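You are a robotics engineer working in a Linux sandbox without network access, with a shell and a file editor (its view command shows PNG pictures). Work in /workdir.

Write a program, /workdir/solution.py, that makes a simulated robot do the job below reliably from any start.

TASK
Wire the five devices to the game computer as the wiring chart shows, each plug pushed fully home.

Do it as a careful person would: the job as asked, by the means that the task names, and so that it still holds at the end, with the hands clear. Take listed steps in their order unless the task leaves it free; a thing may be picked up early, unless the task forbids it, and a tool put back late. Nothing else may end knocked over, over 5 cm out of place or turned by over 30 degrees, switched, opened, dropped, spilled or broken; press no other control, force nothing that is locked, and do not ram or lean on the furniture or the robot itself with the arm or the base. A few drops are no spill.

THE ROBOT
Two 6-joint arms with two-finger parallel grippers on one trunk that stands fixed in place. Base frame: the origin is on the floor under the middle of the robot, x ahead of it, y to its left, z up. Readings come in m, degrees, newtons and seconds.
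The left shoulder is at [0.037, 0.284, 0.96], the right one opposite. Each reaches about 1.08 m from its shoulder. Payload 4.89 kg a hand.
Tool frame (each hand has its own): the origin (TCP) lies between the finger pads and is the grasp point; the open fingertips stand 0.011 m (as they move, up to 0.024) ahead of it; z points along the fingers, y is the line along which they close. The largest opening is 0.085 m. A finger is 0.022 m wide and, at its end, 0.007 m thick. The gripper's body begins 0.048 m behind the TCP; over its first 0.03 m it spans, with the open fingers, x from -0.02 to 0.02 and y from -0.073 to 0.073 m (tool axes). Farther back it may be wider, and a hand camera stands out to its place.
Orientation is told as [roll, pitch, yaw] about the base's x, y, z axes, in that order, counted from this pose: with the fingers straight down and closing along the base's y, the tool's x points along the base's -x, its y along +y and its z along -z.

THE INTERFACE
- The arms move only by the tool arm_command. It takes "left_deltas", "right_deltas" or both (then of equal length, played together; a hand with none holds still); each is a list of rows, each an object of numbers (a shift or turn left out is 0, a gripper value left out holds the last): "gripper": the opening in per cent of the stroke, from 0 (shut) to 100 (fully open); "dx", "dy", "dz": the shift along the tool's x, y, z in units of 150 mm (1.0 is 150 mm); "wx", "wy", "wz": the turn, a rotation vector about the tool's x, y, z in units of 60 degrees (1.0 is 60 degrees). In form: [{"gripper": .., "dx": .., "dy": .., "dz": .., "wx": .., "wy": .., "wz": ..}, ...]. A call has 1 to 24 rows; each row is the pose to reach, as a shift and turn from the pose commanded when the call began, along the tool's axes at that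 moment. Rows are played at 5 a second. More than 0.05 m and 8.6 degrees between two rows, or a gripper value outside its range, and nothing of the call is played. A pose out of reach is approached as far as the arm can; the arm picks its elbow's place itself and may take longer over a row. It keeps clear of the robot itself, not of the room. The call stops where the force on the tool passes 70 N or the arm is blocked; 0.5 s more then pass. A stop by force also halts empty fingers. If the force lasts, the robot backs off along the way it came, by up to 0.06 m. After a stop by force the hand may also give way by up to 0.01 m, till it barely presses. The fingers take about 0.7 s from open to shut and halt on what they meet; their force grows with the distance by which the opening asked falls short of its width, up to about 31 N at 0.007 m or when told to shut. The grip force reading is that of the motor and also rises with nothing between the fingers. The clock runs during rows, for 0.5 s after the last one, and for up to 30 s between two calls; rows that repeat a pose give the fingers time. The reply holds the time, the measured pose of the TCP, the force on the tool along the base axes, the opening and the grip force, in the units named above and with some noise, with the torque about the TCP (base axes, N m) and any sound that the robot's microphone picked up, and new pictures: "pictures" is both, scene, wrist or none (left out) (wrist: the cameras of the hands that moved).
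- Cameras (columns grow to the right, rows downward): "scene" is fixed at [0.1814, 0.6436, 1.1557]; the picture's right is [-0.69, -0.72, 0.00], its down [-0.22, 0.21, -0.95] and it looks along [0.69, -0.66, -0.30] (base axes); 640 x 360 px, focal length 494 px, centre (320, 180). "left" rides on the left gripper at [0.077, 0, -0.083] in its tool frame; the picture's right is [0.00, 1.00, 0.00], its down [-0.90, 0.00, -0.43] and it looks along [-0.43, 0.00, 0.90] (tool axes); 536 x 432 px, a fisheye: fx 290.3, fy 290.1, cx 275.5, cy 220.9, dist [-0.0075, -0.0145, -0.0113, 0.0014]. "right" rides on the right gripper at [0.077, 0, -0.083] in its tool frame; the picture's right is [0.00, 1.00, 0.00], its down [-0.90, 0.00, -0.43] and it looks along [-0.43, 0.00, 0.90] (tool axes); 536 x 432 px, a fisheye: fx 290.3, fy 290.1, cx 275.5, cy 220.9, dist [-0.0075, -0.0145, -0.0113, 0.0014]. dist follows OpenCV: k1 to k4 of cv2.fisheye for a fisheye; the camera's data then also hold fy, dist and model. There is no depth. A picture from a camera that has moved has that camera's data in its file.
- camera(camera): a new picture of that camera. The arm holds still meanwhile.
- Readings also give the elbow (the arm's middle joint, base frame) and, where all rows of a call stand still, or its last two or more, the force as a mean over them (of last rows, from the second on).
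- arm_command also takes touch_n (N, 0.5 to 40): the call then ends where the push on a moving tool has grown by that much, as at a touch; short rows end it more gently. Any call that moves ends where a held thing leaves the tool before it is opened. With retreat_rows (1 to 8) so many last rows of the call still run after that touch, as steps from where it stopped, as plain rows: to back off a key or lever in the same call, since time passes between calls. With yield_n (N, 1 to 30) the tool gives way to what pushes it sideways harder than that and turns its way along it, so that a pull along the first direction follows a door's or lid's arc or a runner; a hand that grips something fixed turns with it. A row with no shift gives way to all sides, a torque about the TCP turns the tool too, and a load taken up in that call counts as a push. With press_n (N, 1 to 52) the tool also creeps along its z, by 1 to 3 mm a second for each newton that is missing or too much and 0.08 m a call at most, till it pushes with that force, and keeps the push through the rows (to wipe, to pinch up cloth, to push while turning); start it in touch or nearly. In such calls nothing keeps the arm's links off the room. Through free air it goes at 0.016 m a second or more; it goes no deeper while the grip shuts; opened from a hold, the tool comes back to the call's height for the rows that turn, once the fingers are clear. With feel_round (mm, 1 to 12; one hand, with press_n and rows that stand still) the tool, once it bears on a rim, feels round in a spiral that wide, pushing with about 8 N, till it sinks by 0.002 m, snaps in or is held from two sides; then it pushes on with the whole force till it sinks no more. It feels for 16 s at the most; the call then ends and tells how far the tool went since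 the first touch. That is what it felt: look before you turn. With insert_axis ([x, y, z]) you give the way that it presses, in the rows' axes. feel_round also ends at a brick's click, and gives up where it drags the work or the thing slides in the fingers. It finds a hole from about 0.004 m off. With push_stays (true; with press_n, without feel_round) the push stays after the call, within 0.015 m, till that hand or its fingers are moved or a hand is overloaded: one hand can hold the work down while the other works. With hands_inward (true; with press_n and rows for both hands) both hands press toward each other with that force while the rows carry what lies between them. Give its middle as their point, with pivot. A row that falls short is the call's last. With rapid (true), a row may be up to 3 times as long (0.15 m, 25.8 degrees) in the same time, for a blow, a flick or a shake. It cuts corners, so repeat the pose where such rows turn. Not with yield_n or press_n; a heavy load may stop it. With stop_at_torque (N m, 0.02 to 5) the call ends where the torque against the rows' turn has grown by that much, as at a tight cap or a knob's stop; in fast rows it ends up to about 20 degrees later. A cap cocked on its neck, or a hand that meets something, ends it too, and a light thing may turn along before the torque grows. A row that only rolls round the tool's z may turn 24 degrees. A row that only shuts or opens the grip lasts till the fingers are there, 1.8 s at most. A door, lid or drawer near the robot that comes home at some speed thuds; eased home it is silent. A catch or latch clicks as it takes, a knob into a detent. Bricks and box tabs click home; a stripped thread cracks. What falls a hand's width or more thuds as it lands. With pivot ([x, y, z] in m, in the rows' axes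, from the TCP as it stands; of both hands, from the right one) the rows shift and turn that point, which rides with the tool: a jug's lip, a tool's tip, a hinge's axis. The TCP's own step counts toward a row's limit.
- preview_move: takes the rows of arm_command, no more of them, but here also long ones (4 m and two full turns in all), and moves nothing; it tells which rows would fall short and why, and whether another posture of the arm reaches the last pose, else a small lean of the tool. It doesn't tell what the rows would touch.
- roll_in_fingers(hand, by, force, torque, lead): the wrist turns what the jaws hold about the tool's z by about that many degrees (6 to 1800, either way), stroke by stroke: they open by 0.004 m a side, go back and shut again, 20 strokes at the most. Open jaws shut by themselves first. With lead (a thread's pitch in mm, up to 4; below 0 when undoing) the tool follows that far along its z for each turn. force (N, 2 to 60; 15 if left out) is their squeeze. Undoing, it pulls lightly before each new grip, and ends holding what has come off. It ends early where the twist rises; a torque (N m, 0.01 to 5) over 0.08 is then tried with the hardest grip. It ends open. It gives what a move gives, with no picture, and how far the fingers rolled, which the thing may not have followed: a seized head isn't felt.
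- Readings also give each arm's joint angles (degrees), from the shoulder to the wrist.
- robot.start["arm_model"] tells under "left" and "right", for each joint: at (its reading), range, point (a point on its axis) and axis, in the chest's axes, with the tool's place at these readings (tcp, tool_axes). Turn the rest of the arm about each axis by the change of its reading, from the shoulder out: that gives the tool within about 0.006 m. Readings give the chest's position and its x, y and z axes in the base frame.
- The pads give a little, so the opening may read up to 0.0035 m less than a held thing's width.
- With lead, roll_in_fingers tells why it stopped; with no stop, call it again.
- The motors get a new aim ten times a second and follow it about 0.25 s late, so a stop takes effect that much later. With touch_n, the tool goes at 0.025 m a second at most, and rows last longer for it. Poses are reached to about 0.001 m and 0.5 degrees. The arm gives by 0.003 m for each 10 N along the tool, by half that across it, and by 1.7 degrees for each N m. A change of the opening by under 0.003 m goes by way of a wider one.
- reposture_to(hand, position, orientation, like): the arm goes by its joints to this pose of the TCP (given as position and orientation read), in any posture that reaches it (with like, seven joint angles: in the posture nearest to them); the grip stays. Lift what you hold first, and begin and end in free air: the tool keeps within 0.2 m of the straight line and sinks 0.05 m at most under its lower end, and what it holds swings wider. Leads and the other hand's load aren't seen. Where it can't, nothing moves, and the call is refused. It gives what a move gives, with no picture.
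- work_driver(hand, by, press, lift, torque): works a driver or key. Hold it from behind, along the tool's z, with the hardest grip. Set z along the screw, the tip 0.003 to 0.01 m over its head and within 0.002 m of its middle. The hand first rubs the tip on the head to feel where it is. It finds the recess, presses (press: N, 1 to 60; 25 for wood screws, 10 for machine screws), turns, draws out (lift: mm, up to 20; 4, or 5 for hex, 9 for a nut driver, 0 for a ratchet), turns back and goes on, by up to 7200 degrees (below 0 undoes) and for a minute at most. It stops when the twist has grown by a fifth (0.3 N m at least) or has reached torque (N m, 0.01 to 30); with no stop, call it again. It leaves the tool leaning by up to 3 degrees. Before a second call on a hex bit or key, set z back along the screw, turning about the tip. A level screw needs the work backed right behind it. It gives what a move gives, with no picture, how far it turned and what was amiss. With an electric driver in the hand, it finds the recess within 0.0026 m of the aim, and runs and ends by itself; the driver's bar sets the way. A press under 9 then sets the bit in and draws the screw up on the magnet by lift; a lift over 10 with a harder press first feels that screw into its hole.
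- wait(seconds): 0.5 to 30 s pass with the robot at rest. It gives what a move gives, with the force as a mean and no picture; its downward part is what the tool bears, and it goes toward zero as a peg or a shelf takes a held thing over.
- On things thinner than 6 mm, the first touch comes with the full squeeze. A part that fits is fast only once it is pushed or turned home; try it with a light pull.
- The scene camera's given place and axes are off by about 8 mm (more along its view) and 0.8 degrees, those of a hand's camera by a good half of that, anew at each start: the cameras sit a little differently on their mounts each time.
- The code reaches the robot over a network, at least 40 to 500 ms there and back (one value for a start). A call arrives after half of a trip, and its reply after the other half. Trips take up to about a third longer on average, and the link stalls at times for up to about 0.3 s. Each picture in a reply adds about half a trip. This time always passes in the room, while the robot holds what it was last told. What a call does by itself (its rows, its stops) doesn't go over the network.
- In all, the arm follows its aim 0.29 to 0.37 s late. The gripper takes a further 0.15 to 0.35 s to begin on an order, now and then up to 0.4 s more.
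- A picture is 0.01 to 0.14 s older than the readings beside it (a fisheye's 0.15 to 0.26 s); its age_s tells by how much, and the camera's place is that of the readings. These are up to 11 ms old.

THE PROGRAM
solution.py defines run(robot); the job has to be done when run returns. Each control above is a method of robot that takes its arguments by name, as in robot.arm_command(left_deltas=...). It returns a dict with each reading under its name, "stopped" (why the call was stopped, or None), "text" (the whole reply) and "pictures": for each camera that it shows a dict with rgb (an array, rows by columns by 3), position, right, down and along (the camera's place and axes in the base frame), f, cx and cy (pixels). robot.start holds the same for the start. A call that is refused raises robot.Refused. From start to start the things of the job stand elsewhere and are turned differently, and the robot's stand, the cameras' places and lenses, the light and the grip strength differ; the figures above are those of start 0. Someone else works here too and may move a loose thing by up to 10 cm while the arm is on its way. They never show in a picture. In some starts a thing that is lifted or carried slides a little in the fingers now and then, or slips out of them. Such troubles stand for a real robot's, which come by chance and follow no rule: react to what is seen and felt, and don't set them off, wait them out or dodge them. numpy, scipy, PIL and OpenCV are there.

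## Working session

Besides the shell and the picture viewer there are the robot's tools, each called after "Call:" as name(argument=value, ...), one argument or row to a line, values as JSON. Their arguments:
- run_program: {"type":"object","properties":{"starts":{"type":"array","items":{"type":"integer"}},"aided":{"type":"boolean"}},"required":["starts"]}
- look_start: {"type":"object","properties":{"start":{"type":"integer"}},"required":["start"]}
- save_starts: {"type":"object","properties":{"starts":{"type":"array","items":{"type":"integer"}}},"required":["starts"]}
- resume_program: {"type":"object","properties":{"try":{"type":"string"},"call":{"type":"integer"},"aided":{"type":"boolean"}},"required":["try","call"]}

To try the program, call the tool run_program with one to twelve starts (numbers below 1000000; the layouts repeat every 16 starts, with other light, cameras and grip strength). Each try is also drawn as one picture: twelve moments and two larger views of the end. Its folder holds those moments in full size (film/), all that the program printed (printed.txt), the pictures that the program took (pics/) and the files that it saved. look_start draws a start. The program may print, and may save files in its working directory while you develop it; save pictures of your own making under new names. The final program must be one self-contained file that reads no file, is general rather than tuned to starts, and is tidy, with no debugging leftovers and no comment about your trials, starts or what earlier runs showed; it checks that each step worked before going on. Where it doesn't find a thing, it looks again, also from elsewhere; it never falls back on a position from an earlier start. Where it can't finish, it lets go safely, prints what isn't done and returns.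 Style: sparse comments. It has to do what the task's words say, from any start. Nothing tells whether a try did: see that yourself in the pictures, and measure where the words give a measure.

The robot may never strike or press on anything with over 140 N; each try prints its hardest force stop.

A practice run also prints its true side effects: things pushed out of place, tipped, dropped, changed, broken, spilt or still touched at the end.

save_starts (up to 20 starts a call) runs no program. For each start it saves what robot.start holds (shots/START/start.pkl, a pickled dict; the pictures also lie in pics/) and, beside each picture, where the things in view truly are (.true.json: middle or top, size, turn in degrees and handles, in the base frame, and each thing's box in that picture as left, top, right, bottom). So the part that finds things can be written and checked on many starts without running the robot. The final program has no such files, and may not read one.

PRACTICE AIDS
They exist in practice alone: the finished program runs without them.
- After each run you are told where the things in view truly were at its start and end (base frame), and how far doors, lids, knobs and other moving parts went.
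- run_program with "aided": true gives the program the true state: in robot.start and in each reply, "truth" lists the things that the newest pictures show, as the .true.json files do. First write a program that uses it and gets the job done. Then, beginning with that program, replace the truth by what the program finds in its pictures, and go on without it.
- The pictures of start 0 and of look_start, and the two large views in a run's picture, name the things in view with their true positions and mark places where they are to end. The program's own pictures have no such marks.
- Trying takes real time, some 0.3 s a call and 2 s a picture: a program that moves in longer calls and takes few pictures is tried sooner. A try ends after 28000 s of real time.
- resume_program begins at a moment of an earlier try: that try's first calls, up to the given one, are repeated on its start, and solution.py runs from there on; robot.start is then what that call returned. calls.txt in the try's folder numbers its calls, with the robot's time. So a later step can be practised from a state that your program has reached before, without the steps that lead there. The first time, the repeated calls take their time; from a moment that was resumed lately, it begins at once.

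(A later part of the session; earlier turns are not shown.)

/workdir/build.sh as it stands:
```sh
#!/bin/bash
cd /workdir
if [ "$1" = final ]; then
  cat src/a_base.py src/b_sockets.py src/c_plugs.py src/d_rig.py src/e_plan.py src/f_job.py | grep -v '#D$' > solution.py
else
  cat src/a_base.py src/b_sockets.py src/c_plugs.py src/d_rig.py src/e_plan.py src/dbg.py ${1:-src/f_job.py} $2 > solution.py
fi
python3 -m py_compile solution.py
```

Call:
run_program(
  starts=[208,212,213,214,215,217,222,223],
)

```text
start 208: the program ran to its end; ended at 649 s after 255 calls; force stops 0; side effects: none; picture: runs/021_start208/film.png
truly, at the start (base frame, m): green lead middle [0.854, 0.208, 0.743]; green plug middle [0.852, 0.021, 0.746], turned 176.0 degrees; green plug middle [0.877, 0.396, 0.746], turned -4.0 degrees; red lead middle [0.794, 0.183, 0.743]; red plug middle [0.784, -0.002, 0.745], turned 177.0 degrees; red plug middle [0.803, 0.369, 0.745], turned -3.0 degrees; yellow lead middle [0.712, 0.095, 0.743]; yellow plug middle [0.725, -0.09, 0.746], turned -176.0 degrees; yellow plug middle [0.699, 0.28, 0.746], turned 4.0 degrees; purple lead middle [0.838, -0.31, 0.743]; purple plug middle [0.812, -0.126, 0.746], turned 8.0 degrees; purple plug middle [0.864, -0.494, 0.746], turned -172.0 degrees; blue lead middle [0.777, -0.316, 0.743]; blue plug middle [0.768, -0.128, 0.747], turned 3.0 degrees; blue plug middle [0.785, -0.503, 0.747], turned -177.0 degrees
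truly, at the end (base frame, m): green lead middle [0.799, 0.151, 0.758]; green plug middle [0.878, 0.022, 0.776], turned -90.0 degrees; green plug middle [0.878, 0.275, 0.776], turned -91.0 degrees; red lead middle [0.793, 0.087, 0.758]; red plug middle [0.875, -0.024, 0.776], turned -90.0 degrees; red plug middle [0.875, 0.202, 0.776], turned -90.0 degrees; yellow lead middle [0.785, 0.021, 0.758]; yellow plug middle [0.876, -0.069, 0.776], turned -92.0 degrees; yellow plug middle [0.876, 0.117, 0.776], turned -91.0 degrees; purple lead middle [0.782, -0.198, 0.758]; purple plug middle [0.875, -0.116, 0.776], turned -90.0 degrees; purple plug middle [0.876, -0.267, 0.776], turned -90.0 degrees; blue lead middle [0.794, -0.28, 0.764]; blue plug middle [0.877, -0.162, 0.776], turned -90.0 degrees; blue plug middle [0.877, -0.4, 0.776], turned -90.0 degrees; wiring chart middle [1.143, -0.004, 0.926], turned -80.0 degrees
green lead: the plug has turned in the fingers
All ten plugs are home.

start 212: the program ran to its end; ended at 513 s after 209 calls; force stops 0; side effects: none; picture: runs/021_start212/film.png
truly, at the start (base frame, m): green lead middle [0.781, 0.206, 0.743]; green plug middle [0.782, 0.018, 0.746], turned -179.0 degrees; green plug middle [0.779, 0.394, 0.746], turned 1.0 degrees; red lead middle [0.748, 0.18, 0.743]; red plug middle [0.748, -0.005, 0.745], turned -180.0 degrees; red plug middle [0.747, 0.366, 0.745], turned 0.0 degrees; yellow lead middle [0.671, 0.171, 0.743]; yellow plug middle [0.682, -0.014, 0.746], turned -177.0 degrees; yellow plug middle [0.661, 0.357, 0.746], turned 3.0 degrees; purple lead middle [0.739, -0.332, 0.743]; purple plug middle [0.676, -0.158, 0.746], turned 19.0 degrees; purple plug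 middle [0.802, -0.506, 0.746], turned -160.0 degrees; blue lead middle [0.752, -0.24, 0.744]; blue plug middle [0.784, -0.056, 0.747], turned -11.0 degrees; blue plug middle [0.713, -0.422, 0.747], turned 166.0 degrees
truly, at the end (base frame, m): green lead middle [0.751, 0.152, 0.759]; green plug middle [0.828, 0.022, 0.776], turned -90.0 degrees; green plug middle [0.828, 0.275, 0.776], turned -91.0 degrees; red lead middle [0.744, 0.09, 0.762]; red plug middle [0.825, -0.024, 0.776], turned -90.0 degrees; red plug middle [0.825, 0.202, 0.776], turned -90.0 degrees; yellow lead middle [0.735, 0.025, 0.756]; yellow plug middle [0.826, -0.07, 0.776], turned -91.0 degrees; yellow plug middle [0.826, 0.117, 0.775], turned -90.0 degrees; purple lead middle [0.737, -0.209, 0.76]; purple plug middle [0.825, -0.116, 0.776], turned -90.0 degrees; purple plug middle [0.826, -0.267, 0.776], turned -90.0 degrees; blue lead middle [0.748, -0.27, 0.764]; blue plug middle [0.828, -0.162, 0.776], turned -90.0 degrees; blue plug middle [0.827, -0.4, 0.776], turned -90.0 degrees; wiring chart middle [1.079, -0.066, 0.926], turned -97.0 degrees
All ten plugs are home.

start 213: the program ran to its end; ended at 628 s after 248 calls; force stops 0; side effects: none; picture: runs/021_start213/film.png
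truly, at the start (base frame, m): green lead middle [0.78, 0.36, 0.743]; green plug middle [0.81, 0.175, 0.746], turned -171.0 degrees; green plug middle [0.75, 0.546, 0.746], turned 9.0 degrees; red lead middle [0.682, 0.209, 0.744]; red plug middle [0.691, 0.023, 0.745], turned -177.0 degrees; red plug middle [0.669, 0.394, 0.745], turned 4.0 degrees; yellow lead middle [0.709, 0.273, 0.745]; yellow plug middle [0.723, 0.088, 0.746], turned -175.0 degrees; yellow plug middle [0.688, 0.458, 0.746], turned 7.0 degrees; purple lead middle [0.795, -0.175, 0.743]; purple plug middle [0.776, 0.01, 0.746], turned 9.0 degrees; purple plug middle [0.831, -0.356, 0.746], turned -171.0 degrees; blue lead middle [0.658, -0.098, 0.743]; blue plug middle [0.651, 0.09, 0.747], turned 2.0 degrees; blue plug middle [0.665, -0.285, 0.747], turned -178.0 degrees
truly, at the end (base frame, m): green lead middle [0.75, 0.301, 0.758]; green plug middle [0.828, 0.172, 0.776], turned -90.0 degrees; green plug middle [0.828, 0.425, 0.776], turned -91.0 degrees; red lead middle [0.743, 0.237, 0.761]; red plug middle [0.825, 0.126, 0.775], turned -90.0 degrees; red plug middle [0.825, 0.352, 0.776], turned -90.0 degrees; yellow lead middle [0.735, 0.177, 0.757]; yellow plug middle [0.826, 0.08, 0.776], turned -90.0 degrees; yellow plug middle [0.826, 0.267, 0.776], turned -90.0 degrees; purple lead middle [0.737, -0.058, 0.759]; purple plug middle [0.825, 0.034, 0.776], turned -90.0 degrees; purple plug middle [0.825, -0.117, 0.776], turned -90.0 degrees; blue lead middle [0.746, -0.124, 0.757]; blue plug middle [0.827, -0.012, 0.776], turned -90.0 degrees; blue plug middle [0.827, -0.25, 0.776], turned -90.0 degrees; wiring chart middle [1.09, 0.202, 0.926], turned -88.0 degrees
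yellow lead: a finger came down on something
yellow lead: a finger came down on something
yellow lead: a finger came down on something
red lead: a finger came down on something
All ten plugs are home.

start 214: the program ran to its end; ended at 586 s after 243 calls; force stops 0; side effects: none; picture: runs/021_start214/film.png
truly, at the start (base frame, m): green lead middle [0.657, 0.01, 0.743]; green plug middle [0.645, -0.178, 0.746], turned 176.0 degrees; green plug middle [0.669, 0.197, 0.746], turned -4.0 degrees; red lead middle [0.754, 0.097, 0.743]; red plug middle [0.752, -0.089, 0.745], turned 179.0 degrees; red plug middle [0.756, 0.282, 0.745], turned -1.0 degrees; yellow lead middle [0.702, -0.002, 0.743]; yellow plug middle [0.694, -0.187, 0.746], turned 177.0 degrees; yellow plug middle [0.711, 0.184, 0.746], turned -3.0 degrees; purple lead middle [0.809, -0.4, 0.745]; purple plug middle [0.79, -0.213, 0.746], turned 10.0 degrees; purple plug middle [0.855, -0.578, 0.746], turned -170.0 degrees; blue lead middle [0.775, -0.351, 0.743]; blue plug middle [0.744, -0.166, 0.747], turned 9.0 degrees; blue plug middle [0.805, -0.536, 0.747], turned -171.0 degrees
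truly, at the end (base frame, m): green lead middle [0.75, 0.102, 0.762]; green plug middle [0.828, -0.028, 0.776], turned -91.0 degrees; green plug middle [0.828, 0.225, 0.776], turned -91.0 degrees; red lead middle [0.745, 0.037, 0.761]; red plug middle [0.825, -0.074, 0.776], turned -90.0 degrees; red plug middle [0.826, 0.152, 0.776], turned -90.0 degrees; yellow lead middle [0.735, -0.03, 0.756]; yellow plug middle [0.826, -0.12, 0.776], turned -91.0 degrees; yellow plug middle [0.826, 0.067, 0.776], turned -90.0 degrees; purple lead middle [0.727, -0.242, 0.758]; purple plug middle [0.825, -0.166, 0.776], turned -90.0 degrees; purple plug middle [0.825, -0.317, 0.776], turned -90.0 degrees; blue lead middle [0.746, -0.332, 0.757]; blue plug middle [0.828, -0.212, 0.776], turned -90.0 degrees; blue plug middle [0.828, -0.45, 0.776], turned -90.0 degrees; wiring chart middle [1.081, -0.148, 0.926], turned -77.0 degrees
purple lead: there is no room for the hand
purple lead: there is no room for the hand
All ten plugs are home.

start 215: the program ran to its end; ended at 555 s after 221 calls; force stops 0; side effects: none; picture: runs/021_start215/film.png
truly, at the start (base frame, m): green lead middle [0.86, 0.192, 0.743]; green plug middle [0.847, 0.004, 0.746], turned 171.0 degrees; green plug middle [0.908, 0.375, 0.746], turned -9.0 degrees; red lead middle [0.693, 0.078, 0.743]; red plug middle [0.69, -0.108, 0.745], turned 179.0 degrees; red plug middle [0.696, 0.263, 0.745], turned -1.0 degrees; yellow lead middle [0.769, 0.175, 0.743]; yellow plug middle [0.758, -0.01, 0.746], turned 177.0 degrees; yellow plug middle [0.781, 0.361, 0.746], turned -3.0 degrees; purple lead middle [0.77, -0.272, 0.744]; purple plug middle [0.821, -0.094, 0.746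], turned -16.0 degrees; purple plug middle [0.715, -0.449, 0.746], turned 163.0 degrees; blue lead middle [0.79, -0.315, 0.743]; blue plug middle [0.768, -0.129, 0.747], turned 6.0 degrees; blue plug middle [0.813, -0.501, 0.747], turned -173.0 degrees
truly, at the end (base frame, m): green lead middle [0.801, 0.139, 0.762]; green plug middle [0.878, 0.022, 0.776], turned -91.0 degrees; green plug middle [0.878, 0.275, 0.776], turned -91.0 degrees; red lead middle [0.79, 0.089, 0.758]; red plug middle [0.875, -0.024, 0.776], turned -90.0 degrees; red plug middle [0.875, 0.202, 0.776], turned -90.0 degrees; yellow lead middle [0.794, 0.048, 0.757]; yellow plug middle [0.876, -0.069, 0.776], turned -93.0 degrees; yellow plug middle [0.876, 0.117, 0.776], turned -91.0 degrees; purple lead middle [0.787, -0.21, 0.759]; purple plug middle [0.875, -0.116, 0.776], turned -90.0 degrees; purple plug middle [0.875, -0.267, 0.776], turned -90.0 degrees; blue lead middle [0.796, -0.275, 0.757]; blue plug middle [0.877, -0.162, 0.776], turned -91.0 degrees; blue plug middle [0.877, -0.4, 0.776], turned -91.0 degrees; wiring chart middle [1.153, -0.053, 0.926], turned -106.0 degrees
All ten plugs are home.

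start 217: the program ran to its end; ended at 616 s after 235 calls; force stops 0; side effects: none; picture: runs/021_start217/film.png
truly, at the start (base frame, m): green lead middle [0.831, 0.152, 0.743]; green plug middle [0.832, -0.036, 0.746], turned -179.0 degrees; green plug middle [0.829, 0.34, 0.746], turned 1.0 degrees; red lead middle [0.699, 0.105, 0.743]; red plug middle [0.713, -0.08, 0.745], turned -176.0 degrees; red plug middle [0.686, 0.29, 0.745], turned 4.0 degrees; yellow lead middle [0.778, 0.102, 0.743]; yellow plug middle [0.789, -0.083, 0.746], turned -177.0 degrees; yellow plug middle [0.768, 0.288, 0.746], turned 3.0 degrees; purple lead middle [0.863, -0.359, 0.743]; purple plug middle [0.837, -0.171, 0.746], turned 16.0 degrees; purple plug middle [0.937, -0.528, 0.746], turned -164.0 degrees; blue lead middle [0.815, -0.375, 0.743]; blue plug middle [0.777, -0.191, 0.747], turned 12.0 degrees; blue plug middle [0.853, -0.558, 0.747], turned -168.0 degrees
truly, at the end (base frame, m): green lead middle [0.801, 0.152, 0.758]; green plug middle [0.878, 0.022, 0.776], turned -90.0 degrees; green plug middle [0.878, 0.275, 0.776], turned -91.0 degrees; red lead middle [0.795, 0.091, 0.763]; red plug middle [0.876, -0.024, 0.776], turned -90.0 degrees; red plug middle [0.875, 0.202, 0.776], turned -90.0 degrees; yellow lead middle [0.785, 0.025, 0.756]; yellow plug middle [0.875, -0.069, 0.775], turned -92.0 degrees; yellow plug middle [0.876, 0.117, 0.776], turned -91.0 degrees; purple lead middle [0.781, -0.209, 0.758]; purple plug middle [0.875, -0.116, 0.776], turned -90.0 degrees; purple plug middle [0.875, -0.267, 0.776], turned -90.0 degrees; blue lead middle [0.794, -0.28, 0.764]; blue plug middle [0.877, -0.162, 0.776],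 turned -90.0 degrees; blue plug middle [0.877, -0.4, 0.776], turned -90.0 degrees; wiring chart middle [1.151, -0.053, 0.926], turned -81.0 degrees
All ten plugs are home.

start 222: the program ran to its end; ended at 590 s after 244 calls; force stops 0; side effects: none; picture: runs/021_start222/film.png
truly, at the start (base frame, m): green lead middle [0.79, 0.373, 0.743]; green plug middle [0.787, 0.185, 0.746], turned 179.0 degrees; green plug middle [0.793, 0.561, 0.746], turned -1.0 degrees; red lead middle [0.792, 0.357, 0.744]; red plug middle [0.745, 0.178, 0.745], turned 163.0 degrees; red plug middle [0.851, 0.534, 0.745], turned -17.0 degrees; yellow lead middle [0.684, 0.227, 0.743]; yellow plug middle [0.697, 0.042, 0.746], turned -176.0 degrees; yellow plug middle [0.672, 0.412, 0.746], turned 4.0 degrees; purple lead middle [0.661, -0.043, 0.743]; purple plug middle [0.657, 0.142, 0.746], turned 1.0 degrees; purple plug middle [0.664, -0.229, 0.746], turned -179.0 degrees; blue lead middle [0.761, -0.18, 0.743]; blue plug middle [0.748, 0.007, 0.747], turned 4.0 degrees; blue plug middle [0.774, -0.367, 0.747], turned -176.0 degrees
truly, at the end (base frame, m): green lead middle [0.749, 0.302, 0.761]; green plug middle [0.828, 0.172, 0.776], turned -90.0 degrees; green plug middle [0.828, 0.425, 0.776], turned -90.0 degrees; red lead middle [0.744, 0.241, 0.758]; red plug middle [0.825, 0.126, 0.775], turned -90.0 degrees; red plug middle [0.825, 0.352, 0.775], turned -90.0 degrees; yellow lead middle [0.737, 0.176, 0.759]; yellow plug middle [0.826, 0.08, 0.776], turned -91.0 degrees; yellow plug middle [0.826, 0.267, 0.776], turned -90.0 degrees; purple lead middle [0.731, -0.048, 0.758]; purple plug middle [0.825, 0.034, 0.776], turned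 -90.0 degrees; purple plug middle [0.825, -0.117, 0.776], turned -89.0 degrees; blue lead middle [0.746, -0.129, 0.758]; blue plug middle [0.827, -0.012, 0.776], turned -90.0 degrees; blue plug middle [0.827, -0.25, 0.776], turned -90.0 degrees; wiring chart middle [1.102, 0.13, 0.926], turned -103.0 degrees
All ten plugs are home.

start 223: the program ran to its end; ended at 616 s after 244 calls; force stops 0; side effects: none; picture: runs/021_start223/film.png
truly, at the start (base frame, m): green lead middle [0.862, 0.243, 0.743]; green plug middle [0.861, 0.056, 0.746], turned 175.0 degrees; green plug middle [0.894, 0.43, 0.746], turned -5.0 degrees; red lead middle [0.756, 0.161, 0.744]; red plug middle [0.701, -0.017, 0.745], turned 160.0 degrees; red plug middle [0.804, 0.34, 0.745], turned -14.0 degrees; yellow lead middle [0.721, 0.166, 0.743]; yellow plug middle [0.765, -0.009, 0.746], turned -168.0 degrees; yellow plug middle [0.688, 0.346, 0.746], turned 8.0 degrees; purple lead middle [0.83, -0.259, 0.744]; purple plug middle [0.826, -0.075, 0.746], turned 1.0 degrees; purple plug middle [0.829, -0.444, 0.746], turned 177.0 degrees; blue lead middle [0.848, -0.331, 0.744]; blue plug middle [0.858, -0.145, 0.748], turned -5.0 degrees; blue plug middle [0.835, -0.517, 0.747], turned 176.0 degrees
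truly, at the end (base frame, m): green lead middle [0.799, 0.2, 0.759]; green plug middle [0.878, 0.072, 0.776], turned -90.0 degrees; green plug middle [0.878, 0.325, 0.776], turned -91.0 degrees; red lead middle [0.794, 0.143, 0.757]; red plug middle [0.875, 0.026, 0.776], turned -90.0 degrees; red plug middle [0.876, 0.252, 0.776], turned -90.0 degrees; yellow lead middle [0.786, 0.072, 0.759]; yellow plug middle [0.876, -0.02, 0.776], turned -91.0 degrees; yellow plug middle [0.876, 0.167, 0.776], turned -90.0 degrees; purple lead middle [0.788, -0.163, 0.757]; purple plug middle [0.875, -0.066, 0.775], turned -90.0 degrees; purple plug middle [0.875, -0.217, 0.776], turned -90.0 degrees; blue lead middle [0.795, -0.224, 0.76]; blue plug middle [0.877, -0.112, 0.776], turned -89.0 degrees; blue plug middle [0.877, -0.35, 0.776], turned -91.0 degrees; wiring chart middle [1.121, 0.11, 0.926], turned -102.0 degrees
All ten plugs are home.
```

```bash
cd /workdir; for s in 213 214; do echo == $s; grep -E "^(STEP|put down|MISHAP|clicked|hover)" runs/021_start$s/out.txt | cut -c1-170; done; echo; for f in runs/021_start*/out.txt; do echo $f pushes $(grep -c "^PUSH" $f) sounds: $(awk '/^PUSH/{f=1} /^STEP/{f=0} f' $f | grep -o "heard[^']*" | sort | uniq -c | tr '\n' ';') all: $(grep -o "heard[^']*" $f| sort | uniq -c | tr '\n' ';') widths $(grep -B1 "press_n': 35" $f | grep -v press_n | grep -o "w [0-9.]*" | cut -c3- | sort -n | sed -n '1p;$p' | tr '\n' ' '); done
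```

```text
== 213
STEP green None left cord
hover [28.7, 95.7, 5.9] -82.0 pitch -0.0 0.89  grasp 2.4 [66.4, 230.6, 26.3] [0.0, -15.0, -55.5] 20.0 False
put down 0.8 [126.4, 310.7, 27.0] [0.0, -15.0, -55.5]
STEP red ('red', 'computer') left 
hover [148.6, -56.9, 6.2] -86.4 pitch 0.4 0.99  grasp 0.0 [149.2, -47.2, 26.2] [0.0, -13.0, -86.4] 29.8 True
clicked True 8.6
STEP yellow ('yellow', 'computer') left 
hover [115.6, 6.3, 5.6] -84.6 pitch -0.0 1.00  grasp 0.0 [116.5, 15.9, 26.2] [-0.0, -13.0, -84.6] 25.9 True
clicked True 13.8
STEP green ('green', 'computer') left 
hover [69.0, 180.0, 4.8] -69.8 pitch -0.0 1.00  grasp 0.1 [72.4, 189.1, 26.2] [0.0, -13.0, -69.8] 24.9 True
clicked True 19.6
STEP purple ('purple', 'computer') right 
hover [64.2, -68.0, 6.4] 98.5 pitch -0.7 0.99  grasp 1.5 [65.0, -80.4, 26.6] [0.0, -19.0, 86.5] 40.0 True
clicked True 9.1
STEP blue ('blue', 'computer') left 
hover [188.7, 9.0, 6.5] 92.2 pitch -0.2 1.00  grasp 0.0 [188.3, -0.7, 26.2] [0.0, -13.0, 92.2] 28.8 True
clicked True 14.8
STEP purple ('purple', 'device') right 
hover [53.4, -338.0, 6.1] -67.3 pitch -0.2 0.99  grasp 1.2 [60.5, -327.8, 26.6] [0.0, -19.0, -55.3] 39.9 True
clicked True 9.7
STEP blue ('blue', 'device') right 
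hover [174.9, -365.3, 6.7] -80.8 pitch -0.2 1.00  grasp 0.0 [176.4, -355.7, 26.2] [0.0, -13.0, -80.8] 28.8 True
clicked True 14.0
STEP green ('green', 'device') left 
hover [114.9, 402.1, 4.9] 81.1 pitch -0.0 1.00  grasp 0.0 [116.4, 392.6, 26.2] [0.0, -13.0, 81.1] 24.9 True
clicked True 15.8
STEP yellow None left cord
hover [151.0, 319.7, 6.6] 87.3 pitch 0.2 0.84  grasp 3.3 [147.8, 287.6, 26.3] [0.0, -15.0, 56.4] 20.0 False
MISHAP a finger came down on something
STEP yellow ('yellow', 'device') left 
hover [150.9, 317.2, 6.8] 88.4 pitch -0.3 1.00  grasp 6.7 [151.1, 310.8, 26.6] [0.0, -19.0, 88.4] 19.9 True
MISHAP a finger came down on something
STEP yellow None left cord
hover [150.8, 317.4, 6.5] 87.7 pitch -0.0 0.81  grasp 4.1 [147.6, 282.7, 26.3] [-0.0, -15.0, 53.9] 20.0 False
MISHAP a finger came down on something
STEP red ('red', 'device') left 
hover [175.8, 308.2, 6.3] 101.7 pitch -1.5 1.00  grasp 5.4 [173.8, 298.8, 26.2] [-0.0, -13.0, 101.7] 23.9 True
MISHAP a finger came down on something
STEP yellow ('yellow', 'device') left 
hover [142.2, 317.5, 5.5] 84.0 pitch 0.0 1.00  grasp 0.3 [143.2, 307.9, 26.2] [-0.0, -13.0, 84.0] 25.9 True
clicked True 12.9
STEP red ('red', 'device') left 
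hover [166.0, 280.2, 5.4] 89.6 pitch -0.9 1.00  grasp 0.0 [166.1, 270.5, 26.2] [-0.0, -13.0, 89.6] 29.8 True
clicked True 10.3
== 214
STEP purple None right cord
hover [49.8, -91.7, 7.1] 100.2 pitch 0.9 0.93  grasp 2.4 [41.3, -118.2, 26.7] [0.0, -28.0, -43.7] 20.0 False
put down 1.1 [141.3, -158.4, 27.4] [0.0, -28.0, -43.7]
STEP red ('red', 'computer') right 
hover [87.7, 31.7, 6.8] -90.7 pitch -1.4 0.96  grasp 0.0 [87.6, 41.4, 26.2] [0.0, -13.0, -90.7] 29.8 True
clicked True 8.1
STEP blue ('blue', 'computer') right 
hover [95.5, -46.8, 7.4] 99.9 pitch -0.4 1.00  grasp 0.0 [93.8, -56.4, 26.2] [0.0, -13.0, 99.9] 29.5 True
clicked True 14.0
STEP yellow ('yellow', 'computer') right 
hover [146.0, -67.8, 6.5] -93.5 pitch 0.1 0.97  grasp 0.0 [145.5, -58.2, 26.2] [0.0, -13.0, -93.5] 25.9 True
clicked True 11.2
STEP green ('green', 'computer') right 
hover [194.5, -56.9, 6.2] -94.0 pitch -0.1 1.00  grasp 0.0 [193.9, -47.3, 26.2] [0.0, -13.0, -94.0] 24.9 True
clicked True 16.0
STEP purple ('purple', 'computer') right 
hover [167.2, -123.7, 6.6] 119.6 pitch 0.7 1.00  grasp 0.0 [162.4, -132.1, 26.2] [0.0, -13.0, 119.6] 33.9 True
clicked True 10.0
STEP purple None right cord
hover [26.1, -376.0, 6.0] -75.5 pitch -0.1 0.88  grasp 2.3 [114.9, -243.1, 24.8] [0.0, -3.0, -71.9] 20.0 False
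MISHAP there is no room for the hand
STEP purple None right cord
MISHAP there is no room for the hand
STEP purple None right cord
hover [25.7, -375.7, 6.0] -75.1 pitch -0.1 0.89  grasp 2.7 [112.7, -210.6, 24.8] [0.0, -3.0, 69.3] 20.0 False
put down 2.2 [163.0, -0.8, 25.5] [0.0, -3.0, 69.3]
STEP red ('red', 'device') left 
hover [92.9, 354.4, 5.8] 75.5 pitch -0.5 1.00  grasp 0.0 [95.3, 345.1, 26.2] [0.0, -13.0, 75.5] 29.8 True
clicked True 9.3
STEP yellow ('yellow', 'device') left 
hover [128.8, 305.4, 5.8] 87.0 pitch 0.0 1.00  grasp 0.0 [129.3, 295.8, 26.2] [0.0, -13.0, 87.0] 25.9 True
clicked True 10.3
STEP green ('green', 'device') left 
hover [168.2, 334.7, 5.3] 72.9 pitch -0.0 1.00  grasp 0.0 [171.0, 325.4, 26.2] [0.0, -13.0, 72.9] 24.9 True
clicked True 15.0
STEP blue ('blue', 'device') right 
hover [40.0, -392.7, 7.2] -69.7 pitch -0.5 1.00  grasp 1.8 [50.6, -381.9, 26.7] [0.0, -25.0, -45.7] 42.0 True
clicked True 16.4
STEP purple ('purple', 'device') right 
hover [67.7, -164.7, 7.0] -35.5 pitch -0.7 1.00  grasp 0.0 [75.6, -159.1, 26.2] [0.0, -13.0, -35.5] 33.8 True
clicked True 9.1

runs/021_start208/out.txt pushes 10 sounds: all: 10 heard: snap; widths 6.3 6.9
runs/021_start212/out.txt pushes 10 sounds: all: 10 heard: snap; widths 5.8 7.0
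runs/021_start213/out.txt pushes 10 sounds: all: 10 heard: snap; widths 6.2 6.9
runs/021_start214/out.txt pushes 10 sounds: all: 10 heard: snap; widths 5.7 6.9
runs/021_start215/out.txt pushes 10 sounds: all: 10 heard: snap; widths 6.1 6.9
runs/021_start217/out.txt pushes 10 sounds: all: 10 heard: snap; widths 5.9 6.9
runs/021_start222/out.txt pushes 10 sounds: all: 10 heard: snap; widths 6.3 6.9
runs/021_start223/out.txt pushes 10 sounds: all: 10 heard: snap; widths 6.1 7.0
```

```bash
cd /workdir && ./build.sh final && cp solution.py final_v2.py && md5sum solution.py && awk 'length>120{print FILENAME":"FNR": "length}' solution.py; grep -nE "\blog\(|draw\(|\bmm\(|\bdg\(|\bopen\(|pickle|imwrite|imread|truth|#D" solution.py; head -16 solution.py; python3 - <<'E'
import ast,re,collections,builtins
src=open('/workdir/solution.py').read(); t=ast.parse(src)
words=collections.Counter(re.findall(r'[A-Za-z_]\w*',src))
names=set(); args=set()
for n in ast.walk(t):
    if isinstance(n,(ast.FunctionDef,ast.ClassDef)): names.add(n.name)
    if isinstance(n,ast.Name) and isinstance(n.ctx,ast.Store): names.add(n.id)
    if isinstance(n,ast.Attribute) and isinstance(n.ctx,ast.Store): names.add(n.attr)
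    if isinstance(n,ast.alias): names.add((n.asname or n.name).split('.')[0])
    if isinstance(n,ast.arg): args.add(n.arg)
    if isinstance(n,ast.ExceptHandler): args.add(n.name)
print('used once:',[n for n in names if words[n]<2])
print('undefined:',{n.id for n in ast.walk(t) if isinstance(n,ast.Name)}-names-args-set(dir(builtins)))
E
```

```text
edae0aa09ea1943b9594ed687ddb3269  solution.py
"""Wires five devices to the game computer, colour to colour as the chart shows."""
import functools
import itertools
from collections import Counter
from dataclasses import dataclass, replace

import cv2
import numpy as np
from scipy.optimize import least_squares
from scipy.sparse.csgraph import dijkstra
from scipy.spatial import cKDTree
from scipy.spatial.transform import Rotation

MM = 0.001
UP = np.array([0.0, 0.0, 1.0])
FINGERS_DOWN = np.diag([-1.0, 1.0, -1.0])
used once: []
undefined: set()
```

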